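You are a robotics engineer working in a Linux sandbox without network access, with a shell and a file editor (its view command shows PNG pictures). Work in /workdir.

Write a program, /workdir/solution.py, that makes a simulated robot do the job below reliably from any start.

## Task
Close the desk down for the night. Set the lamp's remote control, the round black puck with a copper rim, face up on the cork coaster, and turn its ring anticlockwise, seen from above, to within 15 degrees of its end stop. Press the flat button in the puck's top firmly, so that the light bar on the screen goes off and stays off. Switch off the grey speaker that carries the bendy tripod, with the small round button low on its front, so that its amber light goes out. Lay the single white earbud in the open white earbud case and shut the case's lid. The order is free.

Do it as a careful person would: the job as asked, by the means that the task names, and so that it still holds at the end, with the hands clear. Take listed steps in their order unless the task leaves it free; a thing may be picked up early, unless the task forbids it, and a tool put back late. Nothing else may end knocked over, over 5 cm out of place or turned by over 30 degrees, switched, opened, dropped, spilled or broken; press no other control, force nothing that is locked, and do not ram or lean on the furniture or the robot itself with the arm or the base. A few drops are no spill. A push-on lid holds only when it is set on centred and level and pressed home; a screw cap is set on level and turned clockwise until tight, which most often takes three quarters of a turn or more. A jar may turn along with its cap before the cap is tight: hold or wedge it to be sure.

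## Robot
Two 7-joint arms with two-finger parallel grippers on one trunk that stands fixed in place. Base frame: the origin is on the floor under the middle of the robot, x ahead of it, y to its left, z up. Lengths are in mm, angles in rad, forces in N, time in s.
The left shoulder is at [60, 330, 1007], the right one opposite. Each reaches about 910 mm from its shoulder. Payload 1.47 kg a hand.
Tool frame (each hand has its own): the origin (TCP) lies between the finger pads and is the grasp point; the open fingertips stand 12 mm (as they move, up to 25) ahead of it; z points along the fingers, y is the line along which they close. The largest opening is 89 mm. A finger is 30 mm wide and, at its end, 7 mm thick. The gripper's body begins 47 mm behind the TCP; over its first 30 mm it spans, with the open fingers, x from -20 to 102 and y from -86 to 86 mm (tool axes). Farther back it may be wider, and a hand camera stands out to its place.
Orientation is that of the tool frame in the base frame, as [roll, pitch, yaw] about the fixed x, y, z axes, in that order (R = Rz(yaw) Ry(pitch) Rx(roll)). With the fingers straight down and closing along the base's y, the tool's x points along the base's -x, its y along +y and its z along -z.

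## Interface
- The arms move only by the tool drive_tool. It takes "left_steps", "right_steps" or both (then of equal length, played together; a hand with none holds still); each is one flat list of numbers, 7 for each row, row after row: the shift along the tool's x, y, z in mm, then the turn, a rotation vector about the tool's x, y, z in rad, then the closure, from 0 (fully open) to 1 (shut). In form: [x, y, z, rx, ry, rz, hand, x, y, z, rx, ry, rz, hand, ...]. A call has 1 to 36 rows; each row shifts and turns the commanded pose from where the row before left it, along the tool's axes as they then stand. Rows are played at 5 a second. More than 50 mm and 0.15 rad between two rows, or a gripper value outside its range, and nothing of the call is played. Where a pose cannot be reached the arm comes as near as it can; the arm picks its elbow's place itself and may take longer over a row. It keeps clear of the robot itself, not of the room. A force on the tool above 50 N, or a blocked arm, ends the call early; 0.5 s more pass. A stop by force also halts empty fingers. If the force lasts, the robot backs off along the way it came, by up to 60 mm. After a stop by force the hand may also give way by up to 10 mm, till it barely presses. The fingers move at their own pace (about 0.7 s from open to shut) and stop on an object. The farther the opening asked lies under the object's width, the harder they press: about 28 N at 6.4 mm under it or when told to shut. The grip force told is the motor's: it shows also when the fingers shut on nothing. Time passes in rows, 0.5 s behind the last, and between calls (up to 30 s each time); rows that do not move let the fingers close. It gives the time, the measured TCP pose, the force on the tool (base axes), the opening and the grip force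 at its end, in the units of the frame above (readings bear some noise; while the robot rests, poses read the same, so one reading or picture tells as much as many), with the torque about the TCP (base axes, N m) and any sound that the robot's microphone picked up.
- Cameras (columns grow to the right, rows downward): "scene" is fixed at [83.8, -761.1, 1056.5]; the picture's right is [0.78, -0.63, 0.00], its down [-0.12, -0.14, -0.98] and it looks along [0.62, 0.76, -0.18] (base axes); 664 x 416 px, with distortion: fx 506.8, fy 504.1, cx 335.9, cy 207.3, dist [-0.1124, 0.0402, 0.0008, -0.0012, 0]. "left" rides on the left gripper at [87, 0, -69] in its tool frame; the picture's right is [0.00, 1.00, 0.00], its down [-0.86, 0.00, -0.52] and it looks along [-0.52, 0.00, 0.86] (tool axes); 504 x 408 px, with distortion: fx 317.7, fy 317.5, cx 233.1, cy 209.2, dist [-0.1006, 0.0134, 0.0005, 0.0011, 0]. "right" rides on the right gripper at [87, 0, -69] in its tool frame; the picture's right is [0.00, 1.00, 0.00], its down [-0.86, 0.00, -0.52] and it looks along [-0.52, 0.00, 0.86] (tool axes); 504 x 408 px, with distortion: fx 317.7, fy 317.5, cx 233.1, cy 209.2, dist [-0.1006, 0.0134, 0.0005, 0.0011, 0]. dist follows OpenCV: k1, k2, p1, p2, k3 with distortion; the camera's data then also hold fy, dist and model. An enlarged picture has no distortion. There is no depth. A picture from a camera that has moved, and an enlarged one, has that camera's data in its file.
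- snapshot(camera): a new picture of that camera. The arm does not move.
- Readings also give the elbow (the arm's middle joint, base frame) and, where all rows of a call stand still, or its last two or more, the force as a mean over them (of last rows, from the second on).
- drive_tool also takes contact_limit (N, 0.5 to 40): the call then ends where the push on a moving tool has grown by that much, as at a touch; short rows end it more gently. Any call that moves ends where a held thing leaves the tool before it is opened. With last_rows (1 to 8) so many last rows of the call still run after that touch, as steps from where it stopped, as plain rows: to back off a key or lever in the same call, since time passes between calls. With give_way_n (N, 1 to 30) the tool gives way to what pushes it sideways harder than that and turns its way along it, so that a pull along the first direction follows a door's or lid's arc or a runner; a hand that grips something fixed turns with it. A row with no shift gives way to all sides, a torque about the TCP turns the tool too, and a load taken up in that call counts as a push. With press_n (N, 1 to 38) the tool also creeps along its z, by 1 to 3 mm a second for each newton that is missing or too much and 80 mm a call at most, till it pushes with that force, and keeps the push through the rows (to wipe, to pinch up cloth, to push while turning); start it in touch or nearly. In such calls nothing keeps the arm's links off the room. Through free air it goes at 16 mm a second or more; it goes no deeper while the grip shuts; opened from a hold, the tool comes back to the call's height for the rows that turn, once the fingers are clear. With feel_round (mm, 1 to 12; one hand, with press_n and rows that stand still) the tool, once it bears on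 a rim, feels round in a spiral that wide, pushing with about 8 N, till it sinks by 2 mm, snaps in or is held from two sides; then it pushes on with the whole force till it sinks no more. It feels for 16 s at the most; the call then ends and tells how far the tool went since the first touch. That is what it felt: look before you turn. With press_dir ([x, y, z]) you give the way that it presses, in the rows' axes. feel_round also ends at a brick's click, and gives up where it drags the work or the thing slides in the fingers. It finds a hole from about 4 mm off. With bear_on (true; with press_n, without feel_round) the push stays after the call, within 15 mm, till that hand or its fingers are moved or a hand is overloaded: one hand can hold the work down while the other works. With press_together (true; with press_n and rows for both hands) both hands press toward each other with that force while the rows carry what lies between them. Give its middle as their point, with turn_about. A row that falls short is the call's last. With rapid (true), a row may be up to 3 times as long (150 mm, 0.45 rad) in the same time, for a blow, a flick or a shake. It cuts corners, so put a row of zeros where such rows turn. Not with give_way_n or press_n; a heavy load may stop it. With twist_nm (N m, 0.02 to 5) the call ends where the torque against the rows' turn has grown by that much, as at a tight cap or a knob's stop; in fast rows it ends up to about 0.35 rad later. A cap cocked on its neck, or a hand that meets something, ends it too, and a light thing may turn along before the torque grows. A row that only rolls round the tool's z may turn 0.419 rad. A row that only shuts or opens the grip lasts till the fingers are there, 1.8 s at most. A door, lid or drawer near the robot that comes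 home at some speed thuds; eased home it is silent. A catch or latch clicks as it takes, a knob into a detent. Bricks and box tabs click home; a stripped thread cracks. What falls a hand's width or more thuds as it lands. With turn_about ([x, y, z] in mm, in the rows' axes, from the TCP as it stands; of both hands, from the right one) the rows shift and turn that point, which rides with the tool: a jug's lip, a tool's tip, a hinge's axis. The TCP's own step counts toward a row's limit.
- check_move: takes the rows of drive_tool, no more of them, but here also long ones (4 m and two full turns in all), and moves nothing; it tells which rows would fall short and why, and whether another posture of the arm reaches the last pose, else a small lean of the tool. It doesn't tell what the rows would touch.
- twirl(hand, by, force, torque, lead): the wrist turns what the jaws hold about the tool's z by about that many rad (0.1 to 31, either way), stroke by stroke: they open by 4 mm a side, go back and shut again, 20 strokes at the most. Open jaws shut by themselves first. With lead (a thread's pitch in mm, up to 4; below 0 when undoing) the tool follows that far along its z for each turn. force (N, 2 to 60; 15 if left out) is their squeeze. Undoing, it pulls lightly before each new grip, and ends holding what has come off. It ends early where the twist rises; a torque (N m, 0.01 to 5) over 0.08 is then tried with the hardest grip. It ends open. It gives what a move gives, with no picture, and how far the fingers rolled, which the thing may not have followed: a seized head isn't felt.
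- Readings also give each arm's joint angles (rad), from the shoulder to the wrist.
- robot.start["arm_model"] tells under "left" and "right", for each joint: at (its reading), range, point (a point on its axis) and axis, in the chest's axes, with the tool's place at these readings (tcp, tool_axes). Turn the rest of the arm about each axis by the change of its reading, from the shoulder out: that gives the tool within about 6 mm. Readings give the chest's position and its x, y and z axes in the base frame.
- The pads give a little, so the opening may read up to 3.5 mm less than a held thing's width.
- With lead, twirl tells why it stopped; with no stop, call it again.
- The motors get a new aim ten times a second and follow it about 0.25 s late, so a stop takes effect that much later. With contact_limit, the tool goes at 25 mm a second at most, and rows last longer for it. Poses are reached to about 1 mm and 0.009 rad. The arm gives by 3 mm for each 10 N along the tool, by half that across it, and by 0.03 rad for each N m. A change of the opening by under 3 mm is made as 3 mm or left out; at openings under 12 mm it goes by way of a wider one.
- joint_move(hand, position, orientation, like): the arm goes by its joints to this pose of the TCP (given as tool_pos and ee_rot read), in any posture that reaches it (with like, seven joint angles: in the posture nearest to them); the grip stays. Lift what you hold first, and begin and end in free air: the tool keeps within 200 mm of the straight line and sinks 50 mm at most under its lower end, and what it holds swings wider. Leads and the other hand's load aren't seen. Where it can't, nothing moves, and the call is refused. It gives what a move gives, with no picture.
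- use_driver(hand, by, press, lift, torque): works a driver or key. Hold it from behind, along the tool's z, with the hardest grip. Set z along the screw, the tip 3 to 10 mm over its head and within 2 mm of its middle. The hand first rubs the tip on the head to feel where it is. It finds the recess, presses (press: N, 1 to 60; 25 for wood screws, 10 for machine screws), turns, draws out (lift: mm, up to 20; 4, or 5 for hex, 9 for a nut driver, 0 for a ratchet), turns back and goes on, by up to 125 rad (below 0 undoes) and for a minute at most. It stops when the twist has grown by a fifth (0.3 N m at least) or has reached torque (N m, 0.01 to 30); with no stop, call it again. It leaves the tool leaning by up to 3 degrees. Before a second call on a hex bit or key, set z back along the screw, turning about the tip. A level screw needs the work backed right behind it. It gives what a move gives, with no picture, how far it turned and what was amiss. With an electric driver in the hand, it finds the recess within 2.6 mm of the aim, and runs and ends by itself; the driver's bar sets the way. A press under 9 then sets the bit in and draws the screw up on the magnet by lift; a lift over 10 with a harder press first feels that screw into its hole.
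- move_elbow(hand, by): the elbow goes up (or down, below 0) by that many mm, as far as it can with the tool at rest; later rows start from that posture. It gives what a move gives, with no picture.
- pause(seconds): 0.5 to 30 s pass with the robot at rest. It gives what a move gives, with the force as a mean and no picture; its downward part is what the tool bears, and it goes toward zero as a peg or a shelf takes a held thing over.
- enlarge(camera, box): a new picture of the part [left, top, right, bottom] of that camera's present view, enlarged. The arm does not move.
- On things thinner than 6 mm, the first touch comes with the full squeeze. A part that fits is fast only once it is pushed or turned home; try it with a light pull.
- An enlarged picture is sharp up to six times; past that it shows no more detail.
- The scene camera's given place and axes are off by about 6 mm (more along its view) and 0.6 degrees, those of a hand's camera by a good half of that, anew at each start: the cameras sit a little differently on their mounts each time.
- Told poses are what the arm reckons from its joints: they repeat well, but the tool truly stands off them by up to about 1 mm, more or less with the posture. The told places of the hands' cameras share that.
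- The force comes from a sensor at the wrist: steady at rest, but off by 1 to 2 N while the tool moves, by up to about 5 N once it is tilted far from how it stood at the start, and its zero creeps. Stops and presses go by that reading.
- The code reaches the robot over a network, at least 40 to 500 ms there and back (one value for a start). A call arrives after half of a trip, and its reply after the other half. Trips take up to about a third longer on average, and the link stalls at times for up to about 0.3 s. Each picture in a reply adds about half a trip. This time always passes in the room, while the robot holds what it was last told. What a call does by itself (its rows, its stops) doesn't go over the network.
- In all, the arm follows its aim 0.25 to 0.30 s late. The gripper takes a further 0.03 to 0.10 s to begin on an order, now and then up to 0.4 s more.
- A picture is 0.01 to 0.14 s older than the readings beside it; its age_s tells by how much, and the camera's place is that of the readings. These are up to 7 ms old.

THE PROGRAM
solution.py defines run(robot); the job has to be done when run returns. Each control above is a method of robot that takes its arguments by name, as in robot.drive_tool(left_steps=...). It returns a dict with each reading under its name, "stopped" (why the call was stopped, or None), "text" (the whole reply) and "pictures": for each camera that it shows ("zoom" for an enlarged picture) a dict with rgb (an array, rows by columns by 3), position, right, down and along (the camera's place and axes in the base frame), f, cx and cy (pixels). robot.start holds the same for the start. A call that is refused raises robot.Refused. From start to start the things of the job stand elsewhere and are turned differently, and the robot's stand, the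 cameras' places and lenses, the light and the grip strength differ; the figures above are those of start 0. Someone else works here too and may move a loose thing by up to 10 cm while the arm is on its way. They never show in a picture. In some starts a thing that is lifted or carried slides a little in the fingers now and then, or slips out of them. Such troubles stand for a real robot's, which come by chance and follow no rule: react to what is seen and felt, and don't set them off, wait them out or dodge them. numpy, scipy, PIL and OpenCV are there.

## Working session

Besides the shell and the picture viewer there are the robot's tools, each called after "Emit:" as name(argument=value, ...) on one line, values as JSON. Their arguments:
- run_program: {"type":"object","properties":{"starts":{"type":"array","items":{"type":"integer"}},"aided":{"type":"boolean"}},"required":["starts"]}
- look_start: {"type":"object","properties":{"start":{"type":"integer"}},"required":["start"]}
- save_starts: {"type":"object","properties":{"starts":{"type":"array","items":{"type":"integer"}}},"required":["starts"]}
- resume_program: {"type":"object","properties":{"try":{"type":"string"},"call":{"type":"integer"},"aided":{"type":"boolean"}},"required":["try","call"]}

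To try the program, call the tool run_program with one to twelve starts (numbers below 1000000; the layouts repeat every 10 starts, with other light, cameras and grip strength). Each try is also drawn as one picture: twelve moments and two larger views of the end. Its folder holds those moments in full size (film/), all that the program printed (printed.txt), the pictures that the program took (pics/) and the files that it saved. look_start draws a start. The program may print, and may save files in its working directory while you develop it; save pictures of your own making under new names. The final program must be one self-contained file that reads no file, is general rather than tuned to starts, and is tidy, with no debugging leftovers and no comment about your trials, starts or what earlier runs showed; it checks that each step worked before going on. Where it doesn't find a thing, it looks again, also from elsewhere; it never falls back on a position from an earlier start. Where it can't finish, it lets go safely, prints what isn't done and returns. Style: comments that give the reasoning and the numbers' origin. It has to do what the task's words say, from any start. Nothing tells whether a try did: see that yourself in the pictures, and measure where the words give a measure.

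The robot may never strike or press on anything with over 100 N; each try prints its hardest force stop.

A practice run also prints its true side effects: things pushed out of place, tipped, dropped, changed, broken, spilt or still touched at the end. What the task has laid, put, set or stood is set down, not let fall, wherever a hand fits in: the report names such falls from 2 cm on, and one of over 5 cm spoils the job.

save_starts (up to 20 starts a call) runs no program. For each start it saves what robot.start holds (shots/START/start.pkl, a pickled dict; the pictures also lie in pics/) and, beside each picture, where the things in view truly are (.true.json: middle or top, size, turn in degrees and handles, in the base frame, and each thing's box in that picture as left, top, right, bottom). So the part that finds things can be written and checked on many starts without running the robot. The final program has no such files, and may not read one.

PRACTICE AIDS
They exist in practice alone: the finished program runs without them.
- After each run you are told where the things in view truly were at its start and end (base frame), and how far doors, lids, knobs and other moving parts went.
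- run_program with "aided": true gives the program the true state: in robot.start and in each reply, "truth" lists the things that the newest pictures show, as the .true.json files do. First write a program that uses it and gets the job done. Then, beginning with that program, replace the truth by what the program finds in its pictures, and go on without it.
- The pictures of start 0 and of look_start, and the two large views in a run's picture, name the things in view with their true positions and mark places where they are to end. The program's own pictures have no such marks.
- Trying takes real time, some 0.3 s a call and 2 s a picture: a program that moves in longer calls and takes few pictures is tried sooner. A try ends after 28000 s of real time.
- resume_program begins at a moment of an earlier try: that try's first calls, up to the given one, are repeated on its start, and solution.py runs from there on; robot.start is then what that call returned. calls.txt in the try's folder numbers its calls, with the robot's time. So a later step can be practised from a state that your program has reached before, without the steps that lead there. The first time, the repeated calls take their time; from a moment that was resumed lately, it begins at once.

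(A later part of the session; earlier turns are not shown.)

```bash
cd /workdir; cat tmp/src/20_vision.py tmp/src/25_readings.py
```

```text
# ---------------------------------------------------------------- shapes
# Each thing is a set of convex solids, in mm, with z up from the surface it lies on.
# The sizes are those of the things themselves, read off rectified close-ups.

PUCK_RADIUS, PUCK_HEIGHT, RING_FOOT = 36.5, 32.0, 16.0
PUCK_BODY = np.vstack([circle(PUCK_RADIUS, z, 72) for z in (0, PUCK_HEIGHT)])
COASTER_RADIUS, COASTER_HEIGHT = 50.0, 6.0
TRAY_HALF = np.array([22.2, 28.5])      # toward the front, along the hinge
TRAY_HEIGHT, LID_THICKNESS, LID_OPEN = 13.5, 9.0, 100 * DEG
HINGE = np.array([-22.0, 0.0, TRAY_HEIGHT])
BUD_HALF_LENGTH, BALL_OFFSET = 14.3, 6.3


def rounded_box(half, z):
    """The case's outline, a superellipse."""
    ring = circle(1.0, count=40)[:, :2]
    return np.c_[half * np.sign(ring) * np.abs(ring) ** 0.56, np.full(len(ring), z)]


def case_solids(lid_angle):
    """Tray and lid, x toward the front. Both have a straight wall and a bevelled back."""
    def shell(*layers):
        return np.vstack([rounded_box(TRAY_HALF - inset, TRAY_HEIGHT + z) for inset, z in layers])
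    lid = shell((0, 0.3), (0, 5), (3.7, LID_THICKNESS))
    return [shell((0, 0), (1.5, -6.5), (4.5, -TRAY_HEIGHT)),
            Rotation.from_euler('y', -lid_angle).apply(lid - HINGE) + HINGE]


def earbud_solids():
    """Ball and stem, x along the stem."""
    ball = np.vstack([circle(np.cos(a), np.sin(a), 24) for a in np.arange(-60, 90, 20) * DEG])
    stem = circle(2.8, count=12)[:, ::-1]
    return [ball * [7.8, 7.3, 5.5] + [-BALL_OFFSET, 0, 5.5],
            np.vstack([stem + [x, 0, 5.0] for x in (-2.0, BUD_HALF_LENGTH)])]


def speaker_solids():
    """The dark parts of the speaker's grey front: button, indicator strip and woofer.
    The origin is the button's top, x points into the speaker and y to its left."""
    def disc(radius, x, y, z):
        return circle(radius)[:, ::-1] + [x, y, z]
    return [np.vstack([disc(6.3, x, 0, 0) for x in (0, 5.5)]),
            np.vstack([disc(3.0, 5.2, y, z) for y in (23.5, 120.0) for z in (-4.2, 4.2)]),
            disc(61.0, 5.0, 60.0, 88.0)]


# channel: the colour in which the thing stands out best (blue parts white from wood and
# red print; red parts copper and cork from black). sign: -1 if it is darker than its edge.
# level: the height of its main outline. turns: how many yaws the search has to try.
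Shape = namedtuple('Shape', 'name solids channel sign level radius turns')
CASE = Shape('earbud case', case_solids(LID_OPEN), 2, 1, TRAY_HEIGHT, 48, 24)
SHUT_CASE = Shape('shut case', [np.vstack(case_solids(0.0))], 2, 1, TRAY_HEIGHT, 36, 24)
EARBUD = Shape('earbud', earbud_solids(), 2, 1, 5.5, 16, 18)
PUCK = Shape('puck', [circle(33.0, PUCK_HEIGHT)], 0, -1, PUCK_HEIGHT, 38, 1)
COASTER = Shape('coaster', [np.vstack([circle(COASTER_RADIUS, z) for z in (0, COASTER_HEIGHT)])],
                0, 1, COASTER_HEIGHT, 52, 1)
SPEAKER = Shape('speaker', speaker_solids(), 1, -1, 0.0, 80, 120)
SPEAKER_LIGHT = np.array([5.0, 117.5, 0.0])


class Found(namedtuple('Found', 'shape position yaw score')):
    """A thing at a place. The score is the share of its outline that shows as an edge."""

    def place(self, points):
        return self.position + np.asarray(points, float) @ about_z(self.yaw).T

    def solids(self):
        return [self.place(solid) for solid in self.shape.solids]


# ---------------------------------------------------------------- finding things

def tone(view, channel, blur):
    """One colour on a log scale, so that contrasts hold in any light and colour cast."""
    return np.log(cv2.GaussianBlur(view.rgb[..., channel].astype(np.float32), (0, 0), blur) + 12)


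def edge_vote(inner, outer):
    """A step of half again in brightness is a clear edge, and more counts for little:
    a whole faint outline then beats a few glaring lines."""
    return np.tanh((inner - outer) / 0.4)


def outline(point_sets, count):
    """Points and outward normals along the joint outline of 2-D convex sets, and the
    number of the set that each belongs to."""
    rims = []
    for points in point_sets:
        hull = cv2.convexHull(np.float32(points))[:, 0]
        hull = np.vstack([hull, hull[:1]])
        run = np.r_[0, np.cumsum(np.linalg.norm(np.diff(hull, axis=0), axis=1))]
        at = np.linspace(0, run[-1], count, endpoint=False)
        rim = np.c_[np.interp(at, run, hull[:, 0]), np.interp(at, run, hull[:, 1])]
        along = np.roll(rim, -1, 0) - np.roll(rim, 1, 0)
        along /= np.linalg.norm(along, axis=1, keepdims=True) + 1e-9
        rims.append((rim, along[:, ::-1] * [1, -1], run[-1] / count))
    parts = []
    for k, (rim, normals, _) in enumerate(rims):
        bare = np.ones(count, bool)
        for other, facing, spacing in rims[:k] + rims[k + 1:]:
            bare &= (rim @ facing.T - np.sum(other * facing, 1)).max(1) > spacing / 2
        parts.append((rim[bare], normals[bare], np.full(bare.sum(), k)))
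    return [np.concatenate(part) for part in zip(*parts)]


def outline_votes(view, image, found, reach):
    """The edge votes along the part of a thing's outline that is in sight, taken `reach`
    pixels to either side, and the solid that each vote is for."""
    rim, normals, owner = outline([view.project(s) for s in found.solids()], 48)
    across = np.stack([rim - normals * reach, rim + normals * reach])
    seen = view.visible(across).all(0)
    return found.shape.sign * edge_vote(*sample(image, across))[seen], owner[seen]


def fit(views, found, reaches, in_depth=False):
    """Shift and turn a thing until its outline lies on the edges in these views, first
    with a long reach (mm) and then with a short one. Its height stays, unless in_depth."""
    free = [0, 1] + [2] * in_depth + [3] * (found.shape.turns > 1)

    def moved(start, change):
        full = np.zeros(4)
        full[free] = change
        return start._replace(position=start.position + full[:3],
                              yaw=wrap(start.yaw + full[3] / (0.6 * start.shape.radius)))

    for reach in reaches:
        spans = [max(reach * view.scale(found.position), 1.3) for view in views]
        images = [tone(v, found.shape.channel, 0.5 * s) for v, s in zip(views, spans)]

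        def misfit(change):
            votes = np.concatenate([outline_votes(v, image, moved(found, change), s)[0]
                                    for v, image, s in zip(views, images, spans)])
            # An outline that is mostly out of sight proves little.
            return -votes.sum() / max(len(votes), 20 * len(found.shape.solids))

        simplex = np.vstack([np.zeros(len(free)), np.eye(len(free)) * reach])
        best = minimize(misfit, simplex[0], method='Nelder-Mead',
                        options=dict(initial_simplex=simplex, xatol=reach / 15, fatol=0.003))
        found = moved(found, best.x)._replace(score=-best.fun)
    return found


def peaks(score, spacing, count):
    """Row and column of the highest local maxima."""
    highest = cv2.dilate(score, np.ones((2 * spacing + 1,) * 2, np.uint8))
    rows, columns = np.nonzero((score >= highest) & (score > 0))
    order = np.argsort(-score[rows, columns])[:count]
    return zip(rows[order], columns[order])


def search(view, shape, floor, near, span, count=4):
    """The likeliest places of a thing that lies at height `floor` within `span` of `near`,
    best first. The view is laid flat as a map, over which the outline is slid and turned."""
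    cell = 1.0 if shape.radius < 40 else 2.0
    margin = int(shape.radius / cell) + 8
    size = 2 * int(span / cell) + 1
    ticks = (np.arange(size + 2 * margin) - margin - size // 2) * cell
    east, north = np.meshgrid(near[0] + ticks, near[1] + ticks, indexing='ij')
    pixels = view.project(np.dstack([east, north, np.full_like(east, floor + shape.level)]))
    blur = 0.7 * cell * view.scale(at_height(near, floor))
    chart = sample(tone(view, shape.channel, blur), pixels)
    chart[~view.visible(pixels)] = np.nan
    # A part that stands up, like the lid, has no fixed outline on the map.
    flat = [solid[:, :2] for solid in shape.solids if solid[:, 2].max() < shape.level + 15]
    rim, normals, _ = outline(flat, 32 // len(flat))
    sides = np.stack([rim / cell - 1.5 * normals, rim / cell + 1.5 * normals], 1)
    yaws = np.arange(shape.turns) * 2 * np.pi / shape.turns
    scores = np.zeros((shape.turns, size, size), np.float32)
    for score, yaw in zip(scores, yaws):
        for pair in np.int32(np.round(sides @ about_z(yaw)[:2, :2].T)) + margin:
            vote = shape.sign * edge_vote(*(chart[a:a + size, b:b + size] for a, b in pair))
            score += np.where(np.isnan(vote), 0, vote)
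    flips = (0.0,) if len(flat) == len(shape.solids) else np.arange(4) * np.pi / 2
    guesses = [Found(shape, at_height(near[:2] + ticks[[a + margin, b + margin]], floor),
                     yaws[scores[:, a, b].argmax()] + flip, 0.0)
               for a, b in peaks(scores.max(0), int(10 / cell), count) for flip in flips]
    return sorted((fit([view], g, (3.0, 1.5)) for g in guesses), key=lambda f: -f.score)


def search_speaker(view):
    """The likeliest place of the speaker. Each small dark spot is tried as its button, at
    every distance and yaw, and judged by whether strip and woofer then show as well."""
    image = tone(view, SPEAKER.channel, 1.0)
    spots = np.max([np.min([np.roll(image, np.int32(np.round(step[:2])), (0, 1))
                            for step in circle(radius, count=12)], 0) - image
                    for radius in (6, 9, 13)], 0) * view.free
    rim, normals, _ = outline([solid[:, 1:] for solid in SPEAKER.solids], 24)
    sides = np.stack([np.c_[np.full(len(rim), 5.0), rim + way * normals] for way in (-3, 3)])
    yaws = np.arange(-60, 61, 3) * DEG
    turned = np.stack([sides @ about_z(yaw).T for yaw in yaws])
    guesses = []
    for row, column in peaks(spots, 5, 20):
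        ray = view.axes @ view.sights([column, row])[0]
        places = view.position + np.geomspace(180, 700, 60)[:, None] * ray
        pixels = view.project(places[:, None, None, None] + turned)
        values = sample(image, pixels)
        votes = -edge_vote(values[:, :, 0], values[:, :, 1]) * view.visible(pixels).all(2)
        a, b = np.unravel_index(votes.mean(2).argmax(), votes.shape[:2])
        guesses.append(Found(SPEAKER, places[a], yaws[b], votes[a, b].mean()))
    guesses.sort(key=lambda f: -f.score)
    return [fit([view], guess, (3.0, 1.5), in_depth=True) for guess in guesses[:2]]


# ---------------------------------------------------------------- reading states

def surface_height(points):
    """The height of the desk top: the level shared by the largest area of features (by
    area and not by count, or the keyboard would win)."""
    cells = {}
    for point in points[points[:, 2] > 400]:
        cells.setdefault((point[0] // 30, point[1] // 30), []).append(point[2])
    levels = np.array([np.median(cell) for cell in cells.values()])
    alike = np.abs(levels[:, None] - levels) < 4
    return np.median(levels[alike[alike.sum(1).argmax()]])


def ring_travel(view, puck):
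    """How far the ring can still turn anticlockwise, up to a half turn; None if the puck's
    face does not show. The ring carries a white mark, 23 to 31 mm from the middle, and the
    button a word that stays with the base. At the end stop the mark is in line with it."""
    image = tone(view, 1, 0.8)
    top = puck.position + UP * PUCK_HEIGHT
    spokes = np.stack([top + circle(radius, count=360) for radius in (25, 27, 29)])
    around = sample(image, view.project(spokes)).mean(0)
    # Against its own flanks, since the lamp's glare lies broadly on the ring.
    mark = around - np.maximum(np.roll(around, 8), np.roll(around, -8))
    ticks = np.arange(-9, 9.1, 0.25)
    spots = ticks[:, None] + 1j * ticks
    patch = sample(image, view.project(top + np.dstack([spots.real, spots.imag, 0 * spots.real])))
    ink = cv2.morphologyEx(patch, cv2.MORPH_TOPHAT, np.ones((17, 17), np.uint8))
    ink = np.maximum(ink - 0.4 * ink.max(), 0) * (np.abs(spots) < 9)
    spots -= np.average(spots, weights=ink + 1e-9)
    moment = np.sum(ink * spots ** 2)
    if mark.max() < 0.25 or abs(moment) <= 0.5 * np.sum(ink * np.abs(spots) ** 2):
        return None
    pointer = np.angle(np.sum(np.maximum(mark - mark.max() / 2, 0)
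                              * np.exp(1j * np.arange(360) * DEG)))
    line = np.angle(moment) / 2 - 3 * DEG    # the L's foot and the T's bar skew the word LIGHT
    # A reading just short of zero is the stop, not a half turn to go.
    return (line - pointer + 10 * DEG) % np.pi - 10 * DEG


def speaker_lit(view, speaker):
    """Lit, the indicator is brighter than the grey front above it; out, it is nearly black."""
    patch = SPEAKER_LIGHT + circle(1.5, count=8)[:, ::-1]
    light, front = sample(tone(view, 0, 1.0),
                          view.project(speaker.place([patch, patch + UP * 16]))).mean(1)
    return light > front


def dark_streak(lit, now):
    """The length in pixels of the longest streak above the camera's level that glowed in the
    view `lit` and is dark `now`. The light bar's strip is the only such thing up there."""
    before, after = (tone(view, 0, 0.7) for view in (lit, now))
    rows, columns = np.indices(before.shape)
    rays = lit.sights(np.dstack([columns, rows])) @ lit.axes.T
    overhead = rays[:, 2].reshape(before.shape) > 0.1
    fall = before - after
    fall -= np.median(fall[overhead])        # the camera sets its own exposure
    gone = np.uint8(overhead & (fall > 0.3) & (before > np.log(150)))
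    _, _, boxes, _ = cv2.connectedComponentsWithStats(cv2.dilate(gone, np.ones((5, 5), np.uint8)))
    return np.hypot(boxes[1:, 2], boxes[1:, 3]).max(initial=0)
```

```bash
cd /workdir; cat tmp/src/30_hand.py tmp/src/35_const.py
```

```text
# ---------------------------------------------------------------- the hands

class Unfinished(Exception):
    """A step cannot be carried out; the message tells why."""


class Hand:
    """One arm with its gripper and camera. Poses are (TCP position, tool axes)."""

    def __init__(self, robot, side):
        self.robot, self.side = robot, side
        self.told = dict(robot.start)
        self.joints = {k: np.array(v, float) for k, v in robot.start['arm_model'][side].items()}
        self.chest = np.array(robot.start['chest position'], float)
        self.chest_axes = np.array(robot.start['chest axes'], float).T
        self.shoulder = self.chest + self.chest_axes @ self.joints['point'][0]
        self.mount = np.zeros(6)
        self.closure = 0.0
        self.stopped = None
        self.clicked = False

    @property
    def position(self):
        return np.array(self.told[self.side + '_tool_pos'], float)

    @property
    def axes(self):
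        return Rotation.from_euler('xyz', self.told[self.side + '_ee_rot']).as_matrix()

    @property
    def width(self):
        return self.told[self.side + '_width']

    @property
    def holding(self):
        return self.closure == 1.0 and self.width > 4

    def note(self, reply):
        self.told.update(reply)
        self.stopped = reply['stopped']
        self.clicked |= 'click' in str(reply.get('heard'))
        return reply

    # -- seeing

    def look(self, hidden=()):
        picture = self.note(self.robot.snapshot(camera=self.side))['pictures'][self.side]
        fingers = [self.position + s @ self.axes.T for s in finger_solids(self.width)]
        return View(picture, self.mount, fingers + list(hidden))

    def look_closer(self, view, point, radius):
        """An enlarged picture of what lies within `radius` of a point in the present view."""
        size = np.array(view.rgb.shape[1::-1])
        half = np.minimum(radius * view.scale(point) / size[1], 0.5) * size
        middle = np.clip(view.project(point), half, size - half)
        box = [int(v) for v in np.r_[middle - half, middle + half]]
        picture = self.robot.enlarge(camera=self.side, box=box)['pictures']['zoom']
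        return View(picture, self.mount, view.hidden)

    # -- moving

    def play(self, rows, **options):
        """Play rows of shift and turn, until one call is stopped."""
        for first in range(0, len(rows), 36):
            steps = [float(v) for row in rows[first:first + 36] for v in (*row, self.closure)]
            self.note(self.robot.drive_tool(**{self.side + '_steps': steps}, **options))
            if self.stopped:
                break

    def follow(self, poses, step=35.0, **options):
        """Go in straight lines through these poses, by `step` mm a row at most."""
        rows, (position, axes) = [], (self.position, self.axes)
        for goal, goal_axes in poses:
            turn = Rotation.from_matrix(axes.T @ goal_axes).as_rotvec()
            count = int(max(np.linalg.norm(goal - position) / step, np.linalg.norm(turn) / 0.13)) + 1
            for k in range(count):
                now = axes @ Rotation.from_rotvec(turn * k / count).as_matrix()
                rows.append(np.r_[now.T @ (goal - position), turn] / count)
            position, axes = goal, goal_axes
        self.play(rows, **options)

    def is_at(self, position, axes, tolerance):
        turn = Rotation.from_matrix(self.axes.T @ axes).magnitude()
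        return np.linalg.norm(self.position - position) < tolerance and turn < tolerance * 0.015

    def move(self, position, axes=None, step=35.0):
        """Go straight to a pose. Rows count from the commanded pose, which a push leaves
        off the true one, so what remains is made up in a second go."""
        axes = self.axes if axes is None else axes
        for _ in range(3):
            self.follow([(position, axes)], step)
            if self.stopped:
                raise Unfinished(f'the arm was stopped: {self.stopped}')
            if self.is_at(position, axes, 1.3):
                return
        if not self.is_at(position, axes, 4.0):
            raise Unfinished('a place is out of reach')

    def feel(self, goal, limit, step):
        """Go toward `goal` until something pushes back by `limit` N; True if it did. A stop
        acts 0.25 s late, so short rows keep the touch light (2 mm rows: 8 N at most)."""
        self.follow([(goal, self.axes)], step, contact_limit=limit)
        return bool(self.stopped)

    def open_to(self, width):
        closure = float(np.clip(1 - width / FULL_WIDTH, 0, 1))
        if closure != self.closure:
            self.closure = closure
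            self.play([np.zeros(6)])

    def forward(self, angles):
        """The tool pose at these joint angles."""
        joints, turn, shift = self.joints, np.eye(3), np.zeros(3)
        turns = Rotation.from_rotvec(joints['axis'] * (angles - joints['at'])[:, None]).as_matrix()
        for point, own in zip(joints['point'], turns):
            shift = shift + turn @ (point - own @ point)
            turn = turn @ own
        return (self.chest + self.chest_axes @ (turn @ joints['tcp'] + shift),
                self.chest_axes @ turn @ joints['tool_axes'].T)

    def bearing(self, position):
        return np.arctan2(*(position - self.shoulder)[1::-1])

    def posture(self, position, axes):
        """Joint angles for a pose, with the elbow up, untwisted and away from the limits."""
        low, high = self.joints['range'].T

        def cost(q):
            reached, reached_axes = self.forward(q)
            turn = Rotation.from_matrix(reached_axes.T @ axes).as_rotvec()
            cramped = np.maximum(0, np.maximum(q - high, low - q) + 0.4)
            return np.r_[(reached - position) / 2, 200 * turn, q[2], 0.3 * q[4], 3 * cramped]

        swing = self.bearing(position) * np.sign(self.joints['axis'][0][2])
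        return min((least_squares(cost, [swing, 0.4, 0, 1.6, 0, 0.8, roll], bounds=(low, high))
                    for roll in (-2, 0, 2)), key=lambda r: r.cost).x

    def swing(self, position, axes):
        """Change to a pose by the joints, which leaves the arm in a known, roomy posture.
        The tool's way is not straight, so both ends have to be in free air."""
        try:
            self.note(self.robot.joint_move(
                hand=self.side, position=position.tolist(), like=self.posture(position, axes).tolist(),
                orientation=Rotation.from_matrix(axes).as_euler('xyz').tolist()))
        except self.robot.Refused:
            self.move(position, axes)
        if self.stopped:
            raise Unfinished(f'the arm was stopped: {self.stopped}')

    def roll(self, position, heading):
        """The wrist's roll for an upright hand: zero with the camera on the far side."""
        return wrap(heading - self.bearing(position) - np.pi)


FULL_WIDTH, RELEASE_WIDTH, BRACE_WIDTH = 88.8, 20.0, 38.0
CAMERA_AT, CAMERA_ALONG = np.array([87.0, 0.0, -69.0]), np.array([-0.516, 0.0, 0.857])
HAND_CORNERS = np.array([[x, y * side, z] for x, y in ((-45, 45), (-20, 86), (20, 86), (102, 35))
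                         for side in (-1, 1) for z in (-47, -110)], float)
LOOK_DOWN = hand_axes(np.pi, 31 * DEG)
TRAVEL_HEIGHT, HOVER_HEIGHT = 130.0, 90.0
LIKELY, SURE = 0.55, 0.78
TRIES = 5
LAMP_LOOKOUT = (np.array([520.0, 330.0, 960.0]), hand_axes(270 * DEG, 85 * DEG))
SPEAKER_LOOKOUTS = [(np.array(position, float), hand_axes(np.pi, tilt * DEG)) for position, tilt in
                    (((520, -300, 1030), 72), ((480, -400, 1030), 80), ((480, -200, 1030), 80))]
DESK_LOOKOUTS = [(np.array(position, float), hand_axes(np.pi, tilt * DEG)) for position, tilt in
                 (((500, -330, 1020), 38), ((500, -60, 1020), 38), ((580, -200, 1020), 38),
                  ((540, 60, 1020), 38))]
```

```bash
cd /workdir; head -c 28000 tmp/src/40_job.py
```

```text
# ---------------------------------------------------------------- room for the hand

def finger_room(points, position, heading, width):
    """The level distance from these points to the upright hand's fingers, taken as one
    block that widens upward. It holds for the way down as well."""
    local = (points - position) @ about_z(heading)
    above = local[:, 2] + tip_reach(width)
    breadth, thickness = (np.interp(above, FINGER_PROFILE[:, 0], FINGER_PROFILE[:, k])
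                          for k in (1, 2))
    along, across = np.abs(local[:, 0]) - breadth, np.abs(local[:, 1]) - width / 2 - thickness
    distance = np.where((along > 0) & (across > 0), np.hypot(along, across),
                        np.maximum(along, across))
    return distance[above > -3].min(initial=50.0)


def cheapest(choices, failure):
    """The choice with the lowest cost out of (cost, choice) pairs."""
    if not choices:
        raise Unfinished(failure)
    return min(choices, key=lambda pair: pair[0])[1]


# ---------------------------------------------------------------- the job

class Job:
    """The right hand does the work; the left one only holds its camera on the light bar.
    Every step is a loop of looking and acting, which ends when the look shows it done."""

    def __init__(self, robot):
        self.robot = robot
        self.hand, self.watcher = Hand(robot, 'right'), Hand(robot, 'left')
        self.known = {}             # the last sighting of each loose thing
        self.close_up = None        # the enlarged view behind the last sighting
        self.mat = None             # the height of the desk mat
        self.speaker = self.speaker_view = self.taken_from = None

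    # -- getting about

    def headroom(self, position, axes):
        """How far the hand stays in front of the speaker, and of the screen, which stands
        some 60 mm farther back than the speaker's button."""
        offsets = position + HAND_CORNERS @ axes.T - self.speaker.position
        return -max((offsets @ unit(self.speaker.yaw)).max(), offsets[:, 0].max() - 60)

    def fits(self, position, heading):
        """Whether the upright hand can stand here: the last joint ends at 175 degrees."""
        return (abs(self.hand.roll(position, heading)) < 155 * DEG
                and self.headroom(position, hand_axes(heading)) > 12)

    def free_air(self, position):
        """The nearest place where the hand can turn over without meeting anything."""
        return np.array([min(position[0], self.speaker.position[0] - 150), position[1],
                         max(position[2], self.mat + TRAVEL_HEIGHT)])

    def travel(self, position, axes):
        """Take the empty hand to a pose: up, over everything on the desk, and down."""
        hand = self.hand
        if hand.is_at(position, axes, 2.0):
            return
        leave, arrive = self.free_air(hand.position), self.free_air(position)
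        above = at_height(position, min(arrive[2], max(position[2], self.mat + HOVER_HEIGHT)))
        if Rotation.from_matrix(hand.axes.T @ axes).magnitude() > 0.1:
            if not hand.is_at(leave, hand.axes, 10.0):
                hand.follow([(at_height(hand.position, leave[2]), hand.axes), (leave, hand.axes)])
            hand.swing(arrive, axes)
        elif hand.position[2] < above[2] - 2:
            hand.move(at_height(hand.position, above[2]))
        if above[2] > position[2]:
            hand.move(above, axes)
        hand.move(position, axes)

    def rise(self):
        hand = self.hand
        if hand.position[2] < self.mat + HOVER_HEIGHT:
            hand.follow([(at_height(hand.position, self.mat + HOVER_HEIGHT), hand.axes)], 15)

    def set_down(self, opening):
        """Lower the held thing until something bears it, and open the fingers."""
        hand = self.hand
        hand.feel(at_height(hand.position, self.mat + 15), 2.5, 1.5)
        debug('set down', hand.position, hand.width, bool(hand.stopped))
        # If it is the fingers that touch, they must not drag as they open.
        hand.follow([(hand.position + UP * 1.2, hand.axes)])
        hand.open_to(opening)

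    def give_up(self):
        """Put a thing that is still held back where it came from, and get clear."""
        if self.hand.holding:
            position, axes = self.taken_from
            self.travel(position + UP * 15, axes)
            self.set_down(self.hand.width + 12)
        self.rise()

    # -- finding things

    def survey(self):
        """Look the desk over, and from the same pictures learn how the camera sits."""
        hand = self.hand
        self.watcher.closure = 1.0
        self.watcher.move(np.array([430.0, 330.0, 1100.0]))
        self.watcher.swing(*LAMP_LOOKOUT)
        views = []
        for pose in (SPEAKER_LOOKOUTS[0], *DESK_LOOKOUTS[:2]):
            hand.swing(*pose)
            views.append(hand.look())
        self.recalibrate(views)
        self.find_speaker(views[0])
        # Views from both sides and from close above tell the mount's shift from its turn.
        middle = self.speaker.position * [1, 0, 0] + [-160, -140, self.mat]
        for heading in (100 * DEG, 260 * DEG):
            axes = hand_axes(heading, 12 * DEG)
            self.travel(middle - axes @ (CAMERA_AT + 290 * CAMERA_ALONG), axes)
            views.append(hand.look())
        views += [self.look_down(middle + [-20, side, 0]) for side in (110, -20, -130)]
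        self.recalibrate(views)
        self.speaker = fit([self.speaker_view], self.speaker, (3.0, 1.5), in_depth=True)
        for shape in (CASE, EARBUD, COASTER, PUCK):
            best = max((found for view in views[1:3] for found in self.scan(view, shape)),
                       key=lambda found: found.score, default=None)
            if best:
                self.known[shape.name] = best
        if PUCK.name in self.known:
            puck = fit(views[1:], self.known[PUCK.name], (2.0, 1.0), in_depth=True)
            if puck.score > SURE and abs(puck.position[2] - self.mat) < 6:
                self.mat = puck.position[2]
        debug('survey', self.hand.mount, self.mat, self.speaker, *self.known.values())

    def recalibrate(self, views):
        self.hand.mount, points = calibrate(views)
        self.mat = surface_height(points)
        for view in views:
            view.remount(self.hand.mount)

    def find_speaker(self, view):
        """The speaker with the tripod stands at the desk's right end, and the lookouts face
        that end, so that its twin on the left is out of the picture."""
        for pose in (*SPEAKER_LOOKOUTS[1:], None):
            found = max(search_speaker(view), key=lambda f: f.score)
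            if found.score > SURE:
                self.speaker, self.speaker_view = found, view
                return
            if pose:
                self.hand.swing(*pose)
                view = self.hand.look()
        raise Unfinished('the speaker was not found')

    def floor(self, shape, position):
        """The height of what a thing lies on. The case is mostly on the bare desk, 3 mm
        under the mat; from straight above, that little changes nothing."""
        coaster = self.known.get(COASTER.name)
        if shape is not COASTER and coaster and gap(position, coaster.position) < COASTER_RADIUS:
            return self.mat + COASTER_HEIGHT
        return self.mat - 3 * (shape is CASE or shape is SHUT_CASE)

    def scan(self, view, shape):
        """The likely places of a thing anywhere in a view of the desk."""
        sight = view.axes[:, 2]
        middle = view.position + sight * (self.mat - view.position[2]) / sight[2]
        return [found for found in search(view, shape, self.mat, middle, 260)
                if found.score > LIKELY]

    def look_down(self, point, hidden=()):
        """A view from 230 mm straight above a point, or as near to that as there is room."""
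        position = at_height(point, self.mat + 235) - LOOK_DOWN @ CAMERA_AT
        # Shut fingers hide the picture's lower middle, so then the point is kept above it.
        position[0] -= max(40 * self.hand.holding, 30 - self.headroom(position, LOOK_DOWN))
        self.travel(position, LOOK_DOWN)
        if not self.hand.holding:
            self.hand.open_to(FULL_WIDTH)
        return self.hand.look(hidden)

    def inspect(self, shape, near, hidden=()):
        """The thing's exact place if it lies within 130 mm of `near`, which covers being
        moved by 10 cm; else None."""
        for _ in range(2):
            view = self.look_down(near, hidden)
            found = max(search(view, shape, self.floor(shape, near), near, 130),
                        key=lambda f: f.score, default=None)
            if not found or found.score < LIKELY:
                return None
            near, offset = found.position, gap(found.position, near)
            if offset < 40:
                break
        self.close_up = self.hand.look_closer(view, near + UP * shape.level, shape.radius + 16)
        found = found._replace(position=at_height(near, self.floor(shape, near)))
        found = fit([self.close_up], found, (2.0, 0.8))
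        debug('inspect', found)
        if found.score < SURE:
            return None
        self.known[shape.name] = found
        return found

    def locate(self, shape, hidden=()):
        """Find a thing afresh: where it was last seen, then from each lookout in turn."""
        def leads():
            if shape.name in self.known:
                yield self.known[shape.name]
            for pose in DESK_LOOKOUTS:
                self.travel(*pose)
                yield from self.scan(self.hand.look(hidden), shape)[:2]

        for lead in leads():
            found = self.inspect(shape, lead.position, hidden)
            if found:
                return found
        raise Unfinished(f'the {shape.name} was not found')

    def still_there(self, found):
        """A last look from where the hand is, as someone may have moved the thing."""
        again = fit([self.hand.look()], found, (2.5, 1.5))
        debug('still there', again, gap(again.position, found.position))
        return again.score > LIKELY and gap(again.position, found.position) < 6

    def obstacles(self, *shapes):
        """Points all over those of these things that have been seen."""
        bodies = {PUCK.name: [PUCK_BODY]}
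        return np.vstack([np.zeros((0, 3))] + [
            self.known[shape.name].place(solid) for shape in shapes if shape.name in self.known
            for solid in bodies.get(shape.name, shape.solids)])

    def carry(self, poses):
        """Take the held thing through these poses; False if it slips out on the way."""
        hand = self.hand
        hand.follow(poses, 15)
        debug('carried', hand.width, hand.stopped)
        if hand.holding and hand.stopped:
            raise Unfinished(f'the arm was stopped: {hand.stopped}')
        if hand.holding:
            hand.move(*poses[-1])
        return hand.holding

    # -- the earbud

    def lay_earbud(self):
        doubted = False
        for attempt in range(TRIES + 1):
            case = self.locate(CASE)
            if self.earbud_in_tray(case):
                return
            if attempt == TRIES:
                raise Unfinished('the earbud would not stay in the case')
            bud = self.locate(EARBUD)
            position, heading, opening = self.plan_pinch(bud)
            self.travel(at_height(position, self.mat + HOVER_HEIGHT), hand_axes(heading))
            self.hand.open_to(opening)
            # The lid may hide the earbud from here, so a doubt counts only once in a row.
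            doubted = not doubted and not self.still_there(bud)
            if not doubted and self.pinch(position):
                self.put_in_tray(case, heading, (bud.position - position) @ unit(heading))
            self.rise()

    def earbud_in_tray(self, case):
        """Whether the close-up of the case shows the earbud within the tray's walls."""
        for bud in search(self.close_up, EARBUD, case.position[2] + 3, case.position, 16)[:1]:
            bud = fit([self.close_up], bud, (0.8,))
            local = (np.vstack(bud.solids()) - case.position) @ about_z(case.yaw)
            inside = np.all(np.abs(local[:, :2]) < TRAY_HALF - 1.5)
            debug('in tray', bud, inside, np.abs(local[:, :2]).max(0))
            return bud.score > 0.35 and inside
        return False

    def plan_pinch(self, bud):
        """Where and how to take the earbud by its ball. Best is square to the stem and in
        the middle of the fingers; near the lid or the puck the hand turns or shifts aside."""
        obstacles, choices = self.obstacles(CASE, PUCK), []
        ball = bud.place([-BALL_OFFSET, 0, 0])
        for turn, end, shift, opening in itertools.product(
                (0, -15, 15, -30, 30), (0, 180), (4, 8, 0, -4, -8), (30, 24)):
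            if opening < 30 and abs(turn) > 15:
                continue                    # a finger would come down on the stem
            position = ball + shift * unit(bud.yaw + turn * DEG) + UP * tip_reach(opening)
            heading = bud.yaw + (turn + end) * DEG
            if self.fits(position, heading):
                room = finger_room(obstacles, position, heading, opening)
                cost = (-min(room, 6) + abs(turn) / 25 + abs(shift - 4) / 6 + (opening < 30)
                        + abs(self.hand.roll(position, heading)) / 10)
                choices += [(cost, (position, heading, opening))] * int(room > 0)
        return cheapest(choices, 'there is no room for the fingers round the earbud')

    def pinch(self, position):
        """Feel for the surface with the fingertips, rise a little and close on the earbud."""
        hand = self.hand
        hand.move(position + UP * 35)
        if not hand.feel(position + UP * 8, 3, 4):
            hand.feel(position - UP * 8, 2.5, 1.5)
        debug('pinch touch', hand.position - position)
        if hand.position[2] > position[2] + 14:
            return False
        hand.follow([(hand.position + UP * 1.5, hand.axes)])
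        hand.open_to(0)
        self.taken_from = (hand.position, hand.axes)
        debug('pinch', hand.width, hand.position - position)
        if not 4 < hand.width < 20:
            hand.open_to(30)
        return hand.holding

    def plan_release(self, case, ahead):
        """The hand's pose over the tray, for an earbud whose middle is `ahead` mm along the
        heading. The fingers have to clear the lid, and should pass inside the rim."""
        lid = case.solids()[1]
        rim = case.place(rounded_box(TRAY_HALF - 2.5, TRAY_HEIGHT))
        choices = []
        for turn, slack in itertools.product(range(0, 360, 10), (0, -1.5, 1.5, -3, 3)):
            heading = case.yaw + turn * DEG
            position = case.position + (slack - ahead) * unit(heading) + UP * (4 + tip_reach(14))
            room = finger_room(lid, position, heading, RELEASE_WIDTH)
            if room > 2 and self.fits(position, heading):
                snug = np.clip(finger_room(rim, position, heading, RELEASE_WIDTH), -3, 2)
                cost = (-min(room, 6) - snug + abs(slack) / 3
                        + abs(self.hand.roll(position, heading)) / 5)
                choices.append((cost, (position, heading)))
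        return cheapest(choices, 'there is no room for the fingers in the case')

    def plan_route(self, heading, goal, goal_heading, obstacles):
        """Poses for a low carry, so that a slip is only a short fall: the shortest way round
        the obstacles, with the wrist turned on the first leg. Over them, if there is none."""
        start = at_height(self.hand.position, goal[2])
        rolls = (self.hand.roll(start, heading), self.hand.roll(goal, goal_heading))

        def pose(position, share):
            return position, self.hand.bearing(position) + np.pi + np.interp(share, (0, 1), rolls)

        def leg(a, b, first, last):
            return [pose(a + (b - a) * t, first + (last - first) * t) for t in np.linspace(0, 1, 13)]

        def room(route):
            return min(min(finger_room(obstacles, p, h, 14), self.headroom(p, hand_axes(h)) - 8)
                       for p, h in route)

        needed = min(6, room([pose(start, 0), pose(goal, 1)]) - 1)
        corners = [goal + point for radius in (25, 50, 75, 105) for point in circle(radius, count=16)]
        for corner in sorted(corners, key=lambda c: gap(start, c) + 1.05 * gap(c, goal)):
            route = leg(start, corner, 0, 1) + leg(corner, goal, 1, 1)
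            if room(route) > needed:
                break
        else:
            start, high = (at_height(p, self.mat + HOVER_HEIGHT) for p in (start, goal))
            route = leg(start, high, 0, 1) + [pose(goal, 1)]
        return [(position, hand_axes(heading)) for position, heading in route]

    def put_in_tray(self, case, heading, ahead):
        position, goal_heading = self.plan_release(case, ahead)
        # 22 mm up, the earbud passes over the cable, the keyboard and the tray's rim.
        over = at_height(position, self.mat + 22 + tip_reach(14))
        route = self.plan_route(heading, over, goal_heading, self.obstacles(CASE, PUCK))
        debug('route', route[0][0], route[12][0], route[-1][0], heading / DEG, goal_heading / DEG, ahead)
        if not self.carry(route):
            return
        if not self.still_there(case):
            position, goal_heading = self.plan_release(self.locate(CASE), ahead)
            self.travel(at_height(position, over[2]), hand_axes(goal_heading))
        self.set_down(RELEASE_WIDTH)

    def shut_lid(self):
        """Push the lid over from behind with the shut fingers, along its arc."""
        hand = self.hand
        case, doubted = self.known[CASE.name], False
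        for _ in range(TRIES):
            # The fingertips' leading edge runs 34 mm from the hinge, well inside the lid's
            # 44 mm, and starts 9 mm behind the open lid. Magnets take the last 15 degrees.
            arc = [[-25, 0, 34]] + [34 * np.array([np.cos(a), 0, np.sin(a)])
                                    for a in np.linspace(90, 30, 7) * DEG]
            edge = case.place(HINGE + arc) + UP * tip_reach(0)
            choices = []
            for turn in np.arange(0, 360, 15) * DEG:
                lead = 15 * abs(np.cos(turn)) + 7 * abs(np.sin(turn))
                path = edge - lead * unit(case.yaw)
                if all(self.fits(p, case.yaw + turn) for p in path[[0, -1]]):
                    cost = abs(np.sin(2 * turn)) + abs(hand.roll(path[0], case.yaw + turn)) / 10
                    choices.append((cost, (path, hand_axes(case.yaw + turn))))
            path, axes = cheapest(choices, 'there is no room for the hand behind the lid')
            self.travel(at_height(path[0], self.mat + HOVER_HEIGHT), axes)
            hand.open_to(0)
            doubted = not doubted and not self.still_there(case)
            if not doubted:
                hand.clicked = False
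                hand.move(path[0], axes, 10)
                hand.follow([(p, axes) for p in path[1:]], 3)
                hand.feel(path[-1] - UP * 14, 3, 1.5)
                top = hand.position[2] - tip_reach(0) - case.position[2]
                debug('lid', hand.clicked, top)
                self.rise()
                if self.inspect(SHUT_CASE, case.position) and (
                        hand.clicked or top < TRAY_HEIGHT + LID_THICKNESS + 2):
                    del self.known[CASE.name]
                    return
            case = self.locate(CASE)
        raise Unfinished('the lid would not shut')

    def put_earbud_away(self):
        self.lay_earbud()
        self.shut_lid()

    # -- the speaker

    def switch_speaker_off(self):
        hand = self.hand
        for attempt in range(TRIES + 1):
            # Nearly level, and turned 30 degrees to the left of the speaker's depth.
            bearing = self.speaker.yaw + 30 * DEG
            axes = hand_axes(bearing + np.pi, 80 * DEG, bearing)
            self.travel(self.speaker.position - 140 * axes[:, 2], axes)
            hand.open_to(BRACE_WIDTH)
            view = hand.look_closer(hand.look(), self.speaker.place([5, 50, 10]), 85)
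            views = [view] if attempt else [view, self.speaker_view]
            speaker = fit(views, self.speaker, (4.0, 2.0, 1.0), in_depth=True)
            debug('speaker', speaker, speaker_lit(view, speaker))
            if speaker.score < LIKELY:
                hand.swing(*SPEAKER_LOOKOUTS[0])
                self.find_speaker(hand.look())
                continue
            self.speaker = speaker
            if not speaker_lit(view, speaker):
                return
            if attempt < TRIES:
                self.press_speaker(axes)
        raise Unfinished("the speaker's light stays on")

    def press_speaker(self, axes):
        """The speaker, top-heavy with its tripod, rocks back sooner than its button gives. So
        the right finger steadies it by its side wall, 31 mm from the button, while the edge
        of the left finger presses."""
        hand, speaker = self.hand, self.speaker
        inward, left = unit(speaker.yaw), unit(speaker.yaw + np.pi / 2)
        edge = axes @ [11, np.sign(axes[:, 1] @ left) * BRACE_WIDTH / 2, tip_reach(BRACE_WIDTH)]
        ready = speaker.position - edge - 5 * inward - 8 * left
        hand.move(ready - 35 * inward, axes)
        try:
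            if hand.feel(ready, 2.5, 3) or not hand.feel(ready + 16 * left, 1.5, 1):
                return
            debug('braced', (hand.position + edge - speaker.position) @ np.c_[inward, left, UP])
            hand.clicked = False
            # Step by step to the click; 5 mm of gap, 2 of travel and 3 for what may be off.
            for k in range(9):
                hand.play([np.r_[axes.T @ (1.2 * inward + 0.15 * left), 0, 0, 0]])
                if hand.clicked or hand.stopped:
                    break
            debug('pressed', k, hand.clicked, hand.told['right_contact_force'])
            hand.play([np.r_[axes.T @ (-3 * inward + 0.3 * left), 0, 0, 0]] * 3)
        finally:
            hand.play([np.r_[axes.T @ (-6 * inward - 2 * left), 0, 0, 0]] * 6)

    # -- the lamp

    def grip_ring(self, puck, heading):
        """Close on the puck's ring alone, with the fingertips 3 mm above its base."""
        hand = self.hand
        position = puck.position + UP * (RING_FOOT + 3 + tip_reach(2 * PUCK_RADIUS))
        self.travel(at_height(position, self.mat + HOVER_HEIGHT), hand_axes(heading))
        hand.open_to(FULL_WIDTH)
        if not self.still_there(puck):
            return False
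        hand.move(position + UP * 20)
        if hand.feel(position, 4, 4):
            return False
        hand.open_to(0)
        self.taken_from = (hand.position, hand.axes)
        debug('ring', hand.width, hand.position - position)
        if abs(hand.width - 2 * PUCK_RADIUS) > 5:
            hand.open_to(FULL_WIDTH)
        return hand.closure == 1.0

    def set_puck_on_coaster(self):
        hand = self.hand
        for attempt in range(TRIES + 1):
            puck = self.locate(PUCK)
            coaster = self.locate(COASTER, hidden=[puck.place(PUCK_BODY)])
            # The coaster's radius is 13.5 mm larger than the puck's.
            if gap(puck.position, coaster.position) < 8:
                return
            if attempt == TRIES:
                raise Unfinished('the puck would not stay on the coaster')
            grip = puck.position + UP * (RING_FOOT + 3 + tip_reach(2 * PUCK_RADIUS))
            obstacles = self.obstacles(CASE, SHUT_CASE)
            heading = cheapest(
                [(abs(hand.roll(grip, h)) - min(finger_room(obstacles, grip, h, FULL_WIDTH), 8), h)
                 for h in np.arange(0, 360, 15) * DEG
                 if self.fits(grip, h) and self.fits(coaster.position, h)],
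                'there is no room for the hand at the puck')
            if self.grip_ring(puck, heading):
                # 26 mm up, the puck passes over the coaster, the keyboard and the shut case.
                over = at_height(coaster.position, self.mat + 26 + grip[2] - puck.position[2])
                if self.carry([(at_height(grip, over[2]), hand.axes), (over, hand.axes)]):
                    self.set_down(FULL_WIDTH)
                self.known[PUCK.name] = puck._replace(position=at_height(hand.position, self.mat))
            self.rise()

    def turn_ring(self):
        hand = self.hand
        for attempt in range(TRIES + 1):
            puck = self.locate(PUCK)
            travel = ring_travel(self.close_up, puck)
            debug('ring travel', travel and travel / DEG)
            if travel is None:
                raise Unfinished("the puck's face does not show")
            # Both ends of the half turn look alike, so it takes a turn to be sure of the stop.
            if attempt and travel < 6 * DEG:
                return
            if attempt == TRIES:
                raise Unfinished('the ring would not reach its stop')
            # The stop cannot be felt: beyond it the light puck just turns along.
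            turn = max(travel, 15 * DEG) + 4 * DEG
            if self.grip_ring(puck, hand.bearing(puck.position) + np.pi - turn / 2):
                rows = int(turn / (7 * DEG)) + 1
                # The push keeps the base from turning along before the stop.
                hand.play([np.r_[0, 0, 0, 0, 0, -turn / rows]] * rows + [np.zeros(6)] * 2, press_n=6)
                hand.open_to(FULL_WIDTH)
            self.rise()

    def switch_lamp_off(self):
        """The button toggles, so each press is judged by what it did to the light bar."""
        hand = self.hand
        for _ in range(TRIES):
            puck = self.locate(PUCK)
            # The shut fingers are as broad as the button, so the tilted hand's edge presses.
            hand.open_to(0)
            touch = puck.position + UP * (PUCK_HEIGHT + 1) - LOOK_DOWN @ [-15, 0, tip_reach(0)]
            hand.move(touch + UP * 30, LOOK_DOWN)
            before = self.watcher.look()
            hand.move(touch + UP * 6, LOOK_DOWN, 10)
            hand.clicked = False
            hand.feel(touch - UP * 12, 10, 1.2)
            debug('button', hand.clicked, hand.position - touch, hand.told['right_contact_force'])
            hand.move(touch + UP * 30, LOOK_DOWN, 10)
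            # It has to stay off, so the second look comes only after a while.
            self.robot.pause(seconds=5)
            streak = dark_streak(before, self.watcher.look())
            debug('streak', streak)
            if streak > 50:
                return
        raise Unfinished('the light bar stays on')


def debug(*items):
    def short(x):
        if isinstance(x, Found):
            return f'[{x.shape.name} {np.round(x.position, 1)} {x.yaw / DEG:.0f} s={x.score:.2f}]'
        return np.round(x, 2) if isinstance(x, (np.ndarray, float)) else x
    print(*map(short, items))


def run(robot):
    job = Job(robot)
    job.survey()
    undone = []
    for name, step in (('earbud in its shut case', job.put_earbud_away),
                       ('speaker off', job.switch_speaker_off),
                       ('puck on the coaster', job.set_puck_on_coaster),
                       ('ring at its stop', job.turn_ring),
                       ('light bar off', job.switch_lamp_off)):
        try:
            step()
        except (Unfinished, robot.Refused) as trouble:
            undone.append(f'{name} ({trouble})')
            job.give_up()
    job.travel(*DESK_LOOKOUTS[0])
    print('Not done: ' + '; '.join(undone) if undone else 'The desk is closed down.')
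```

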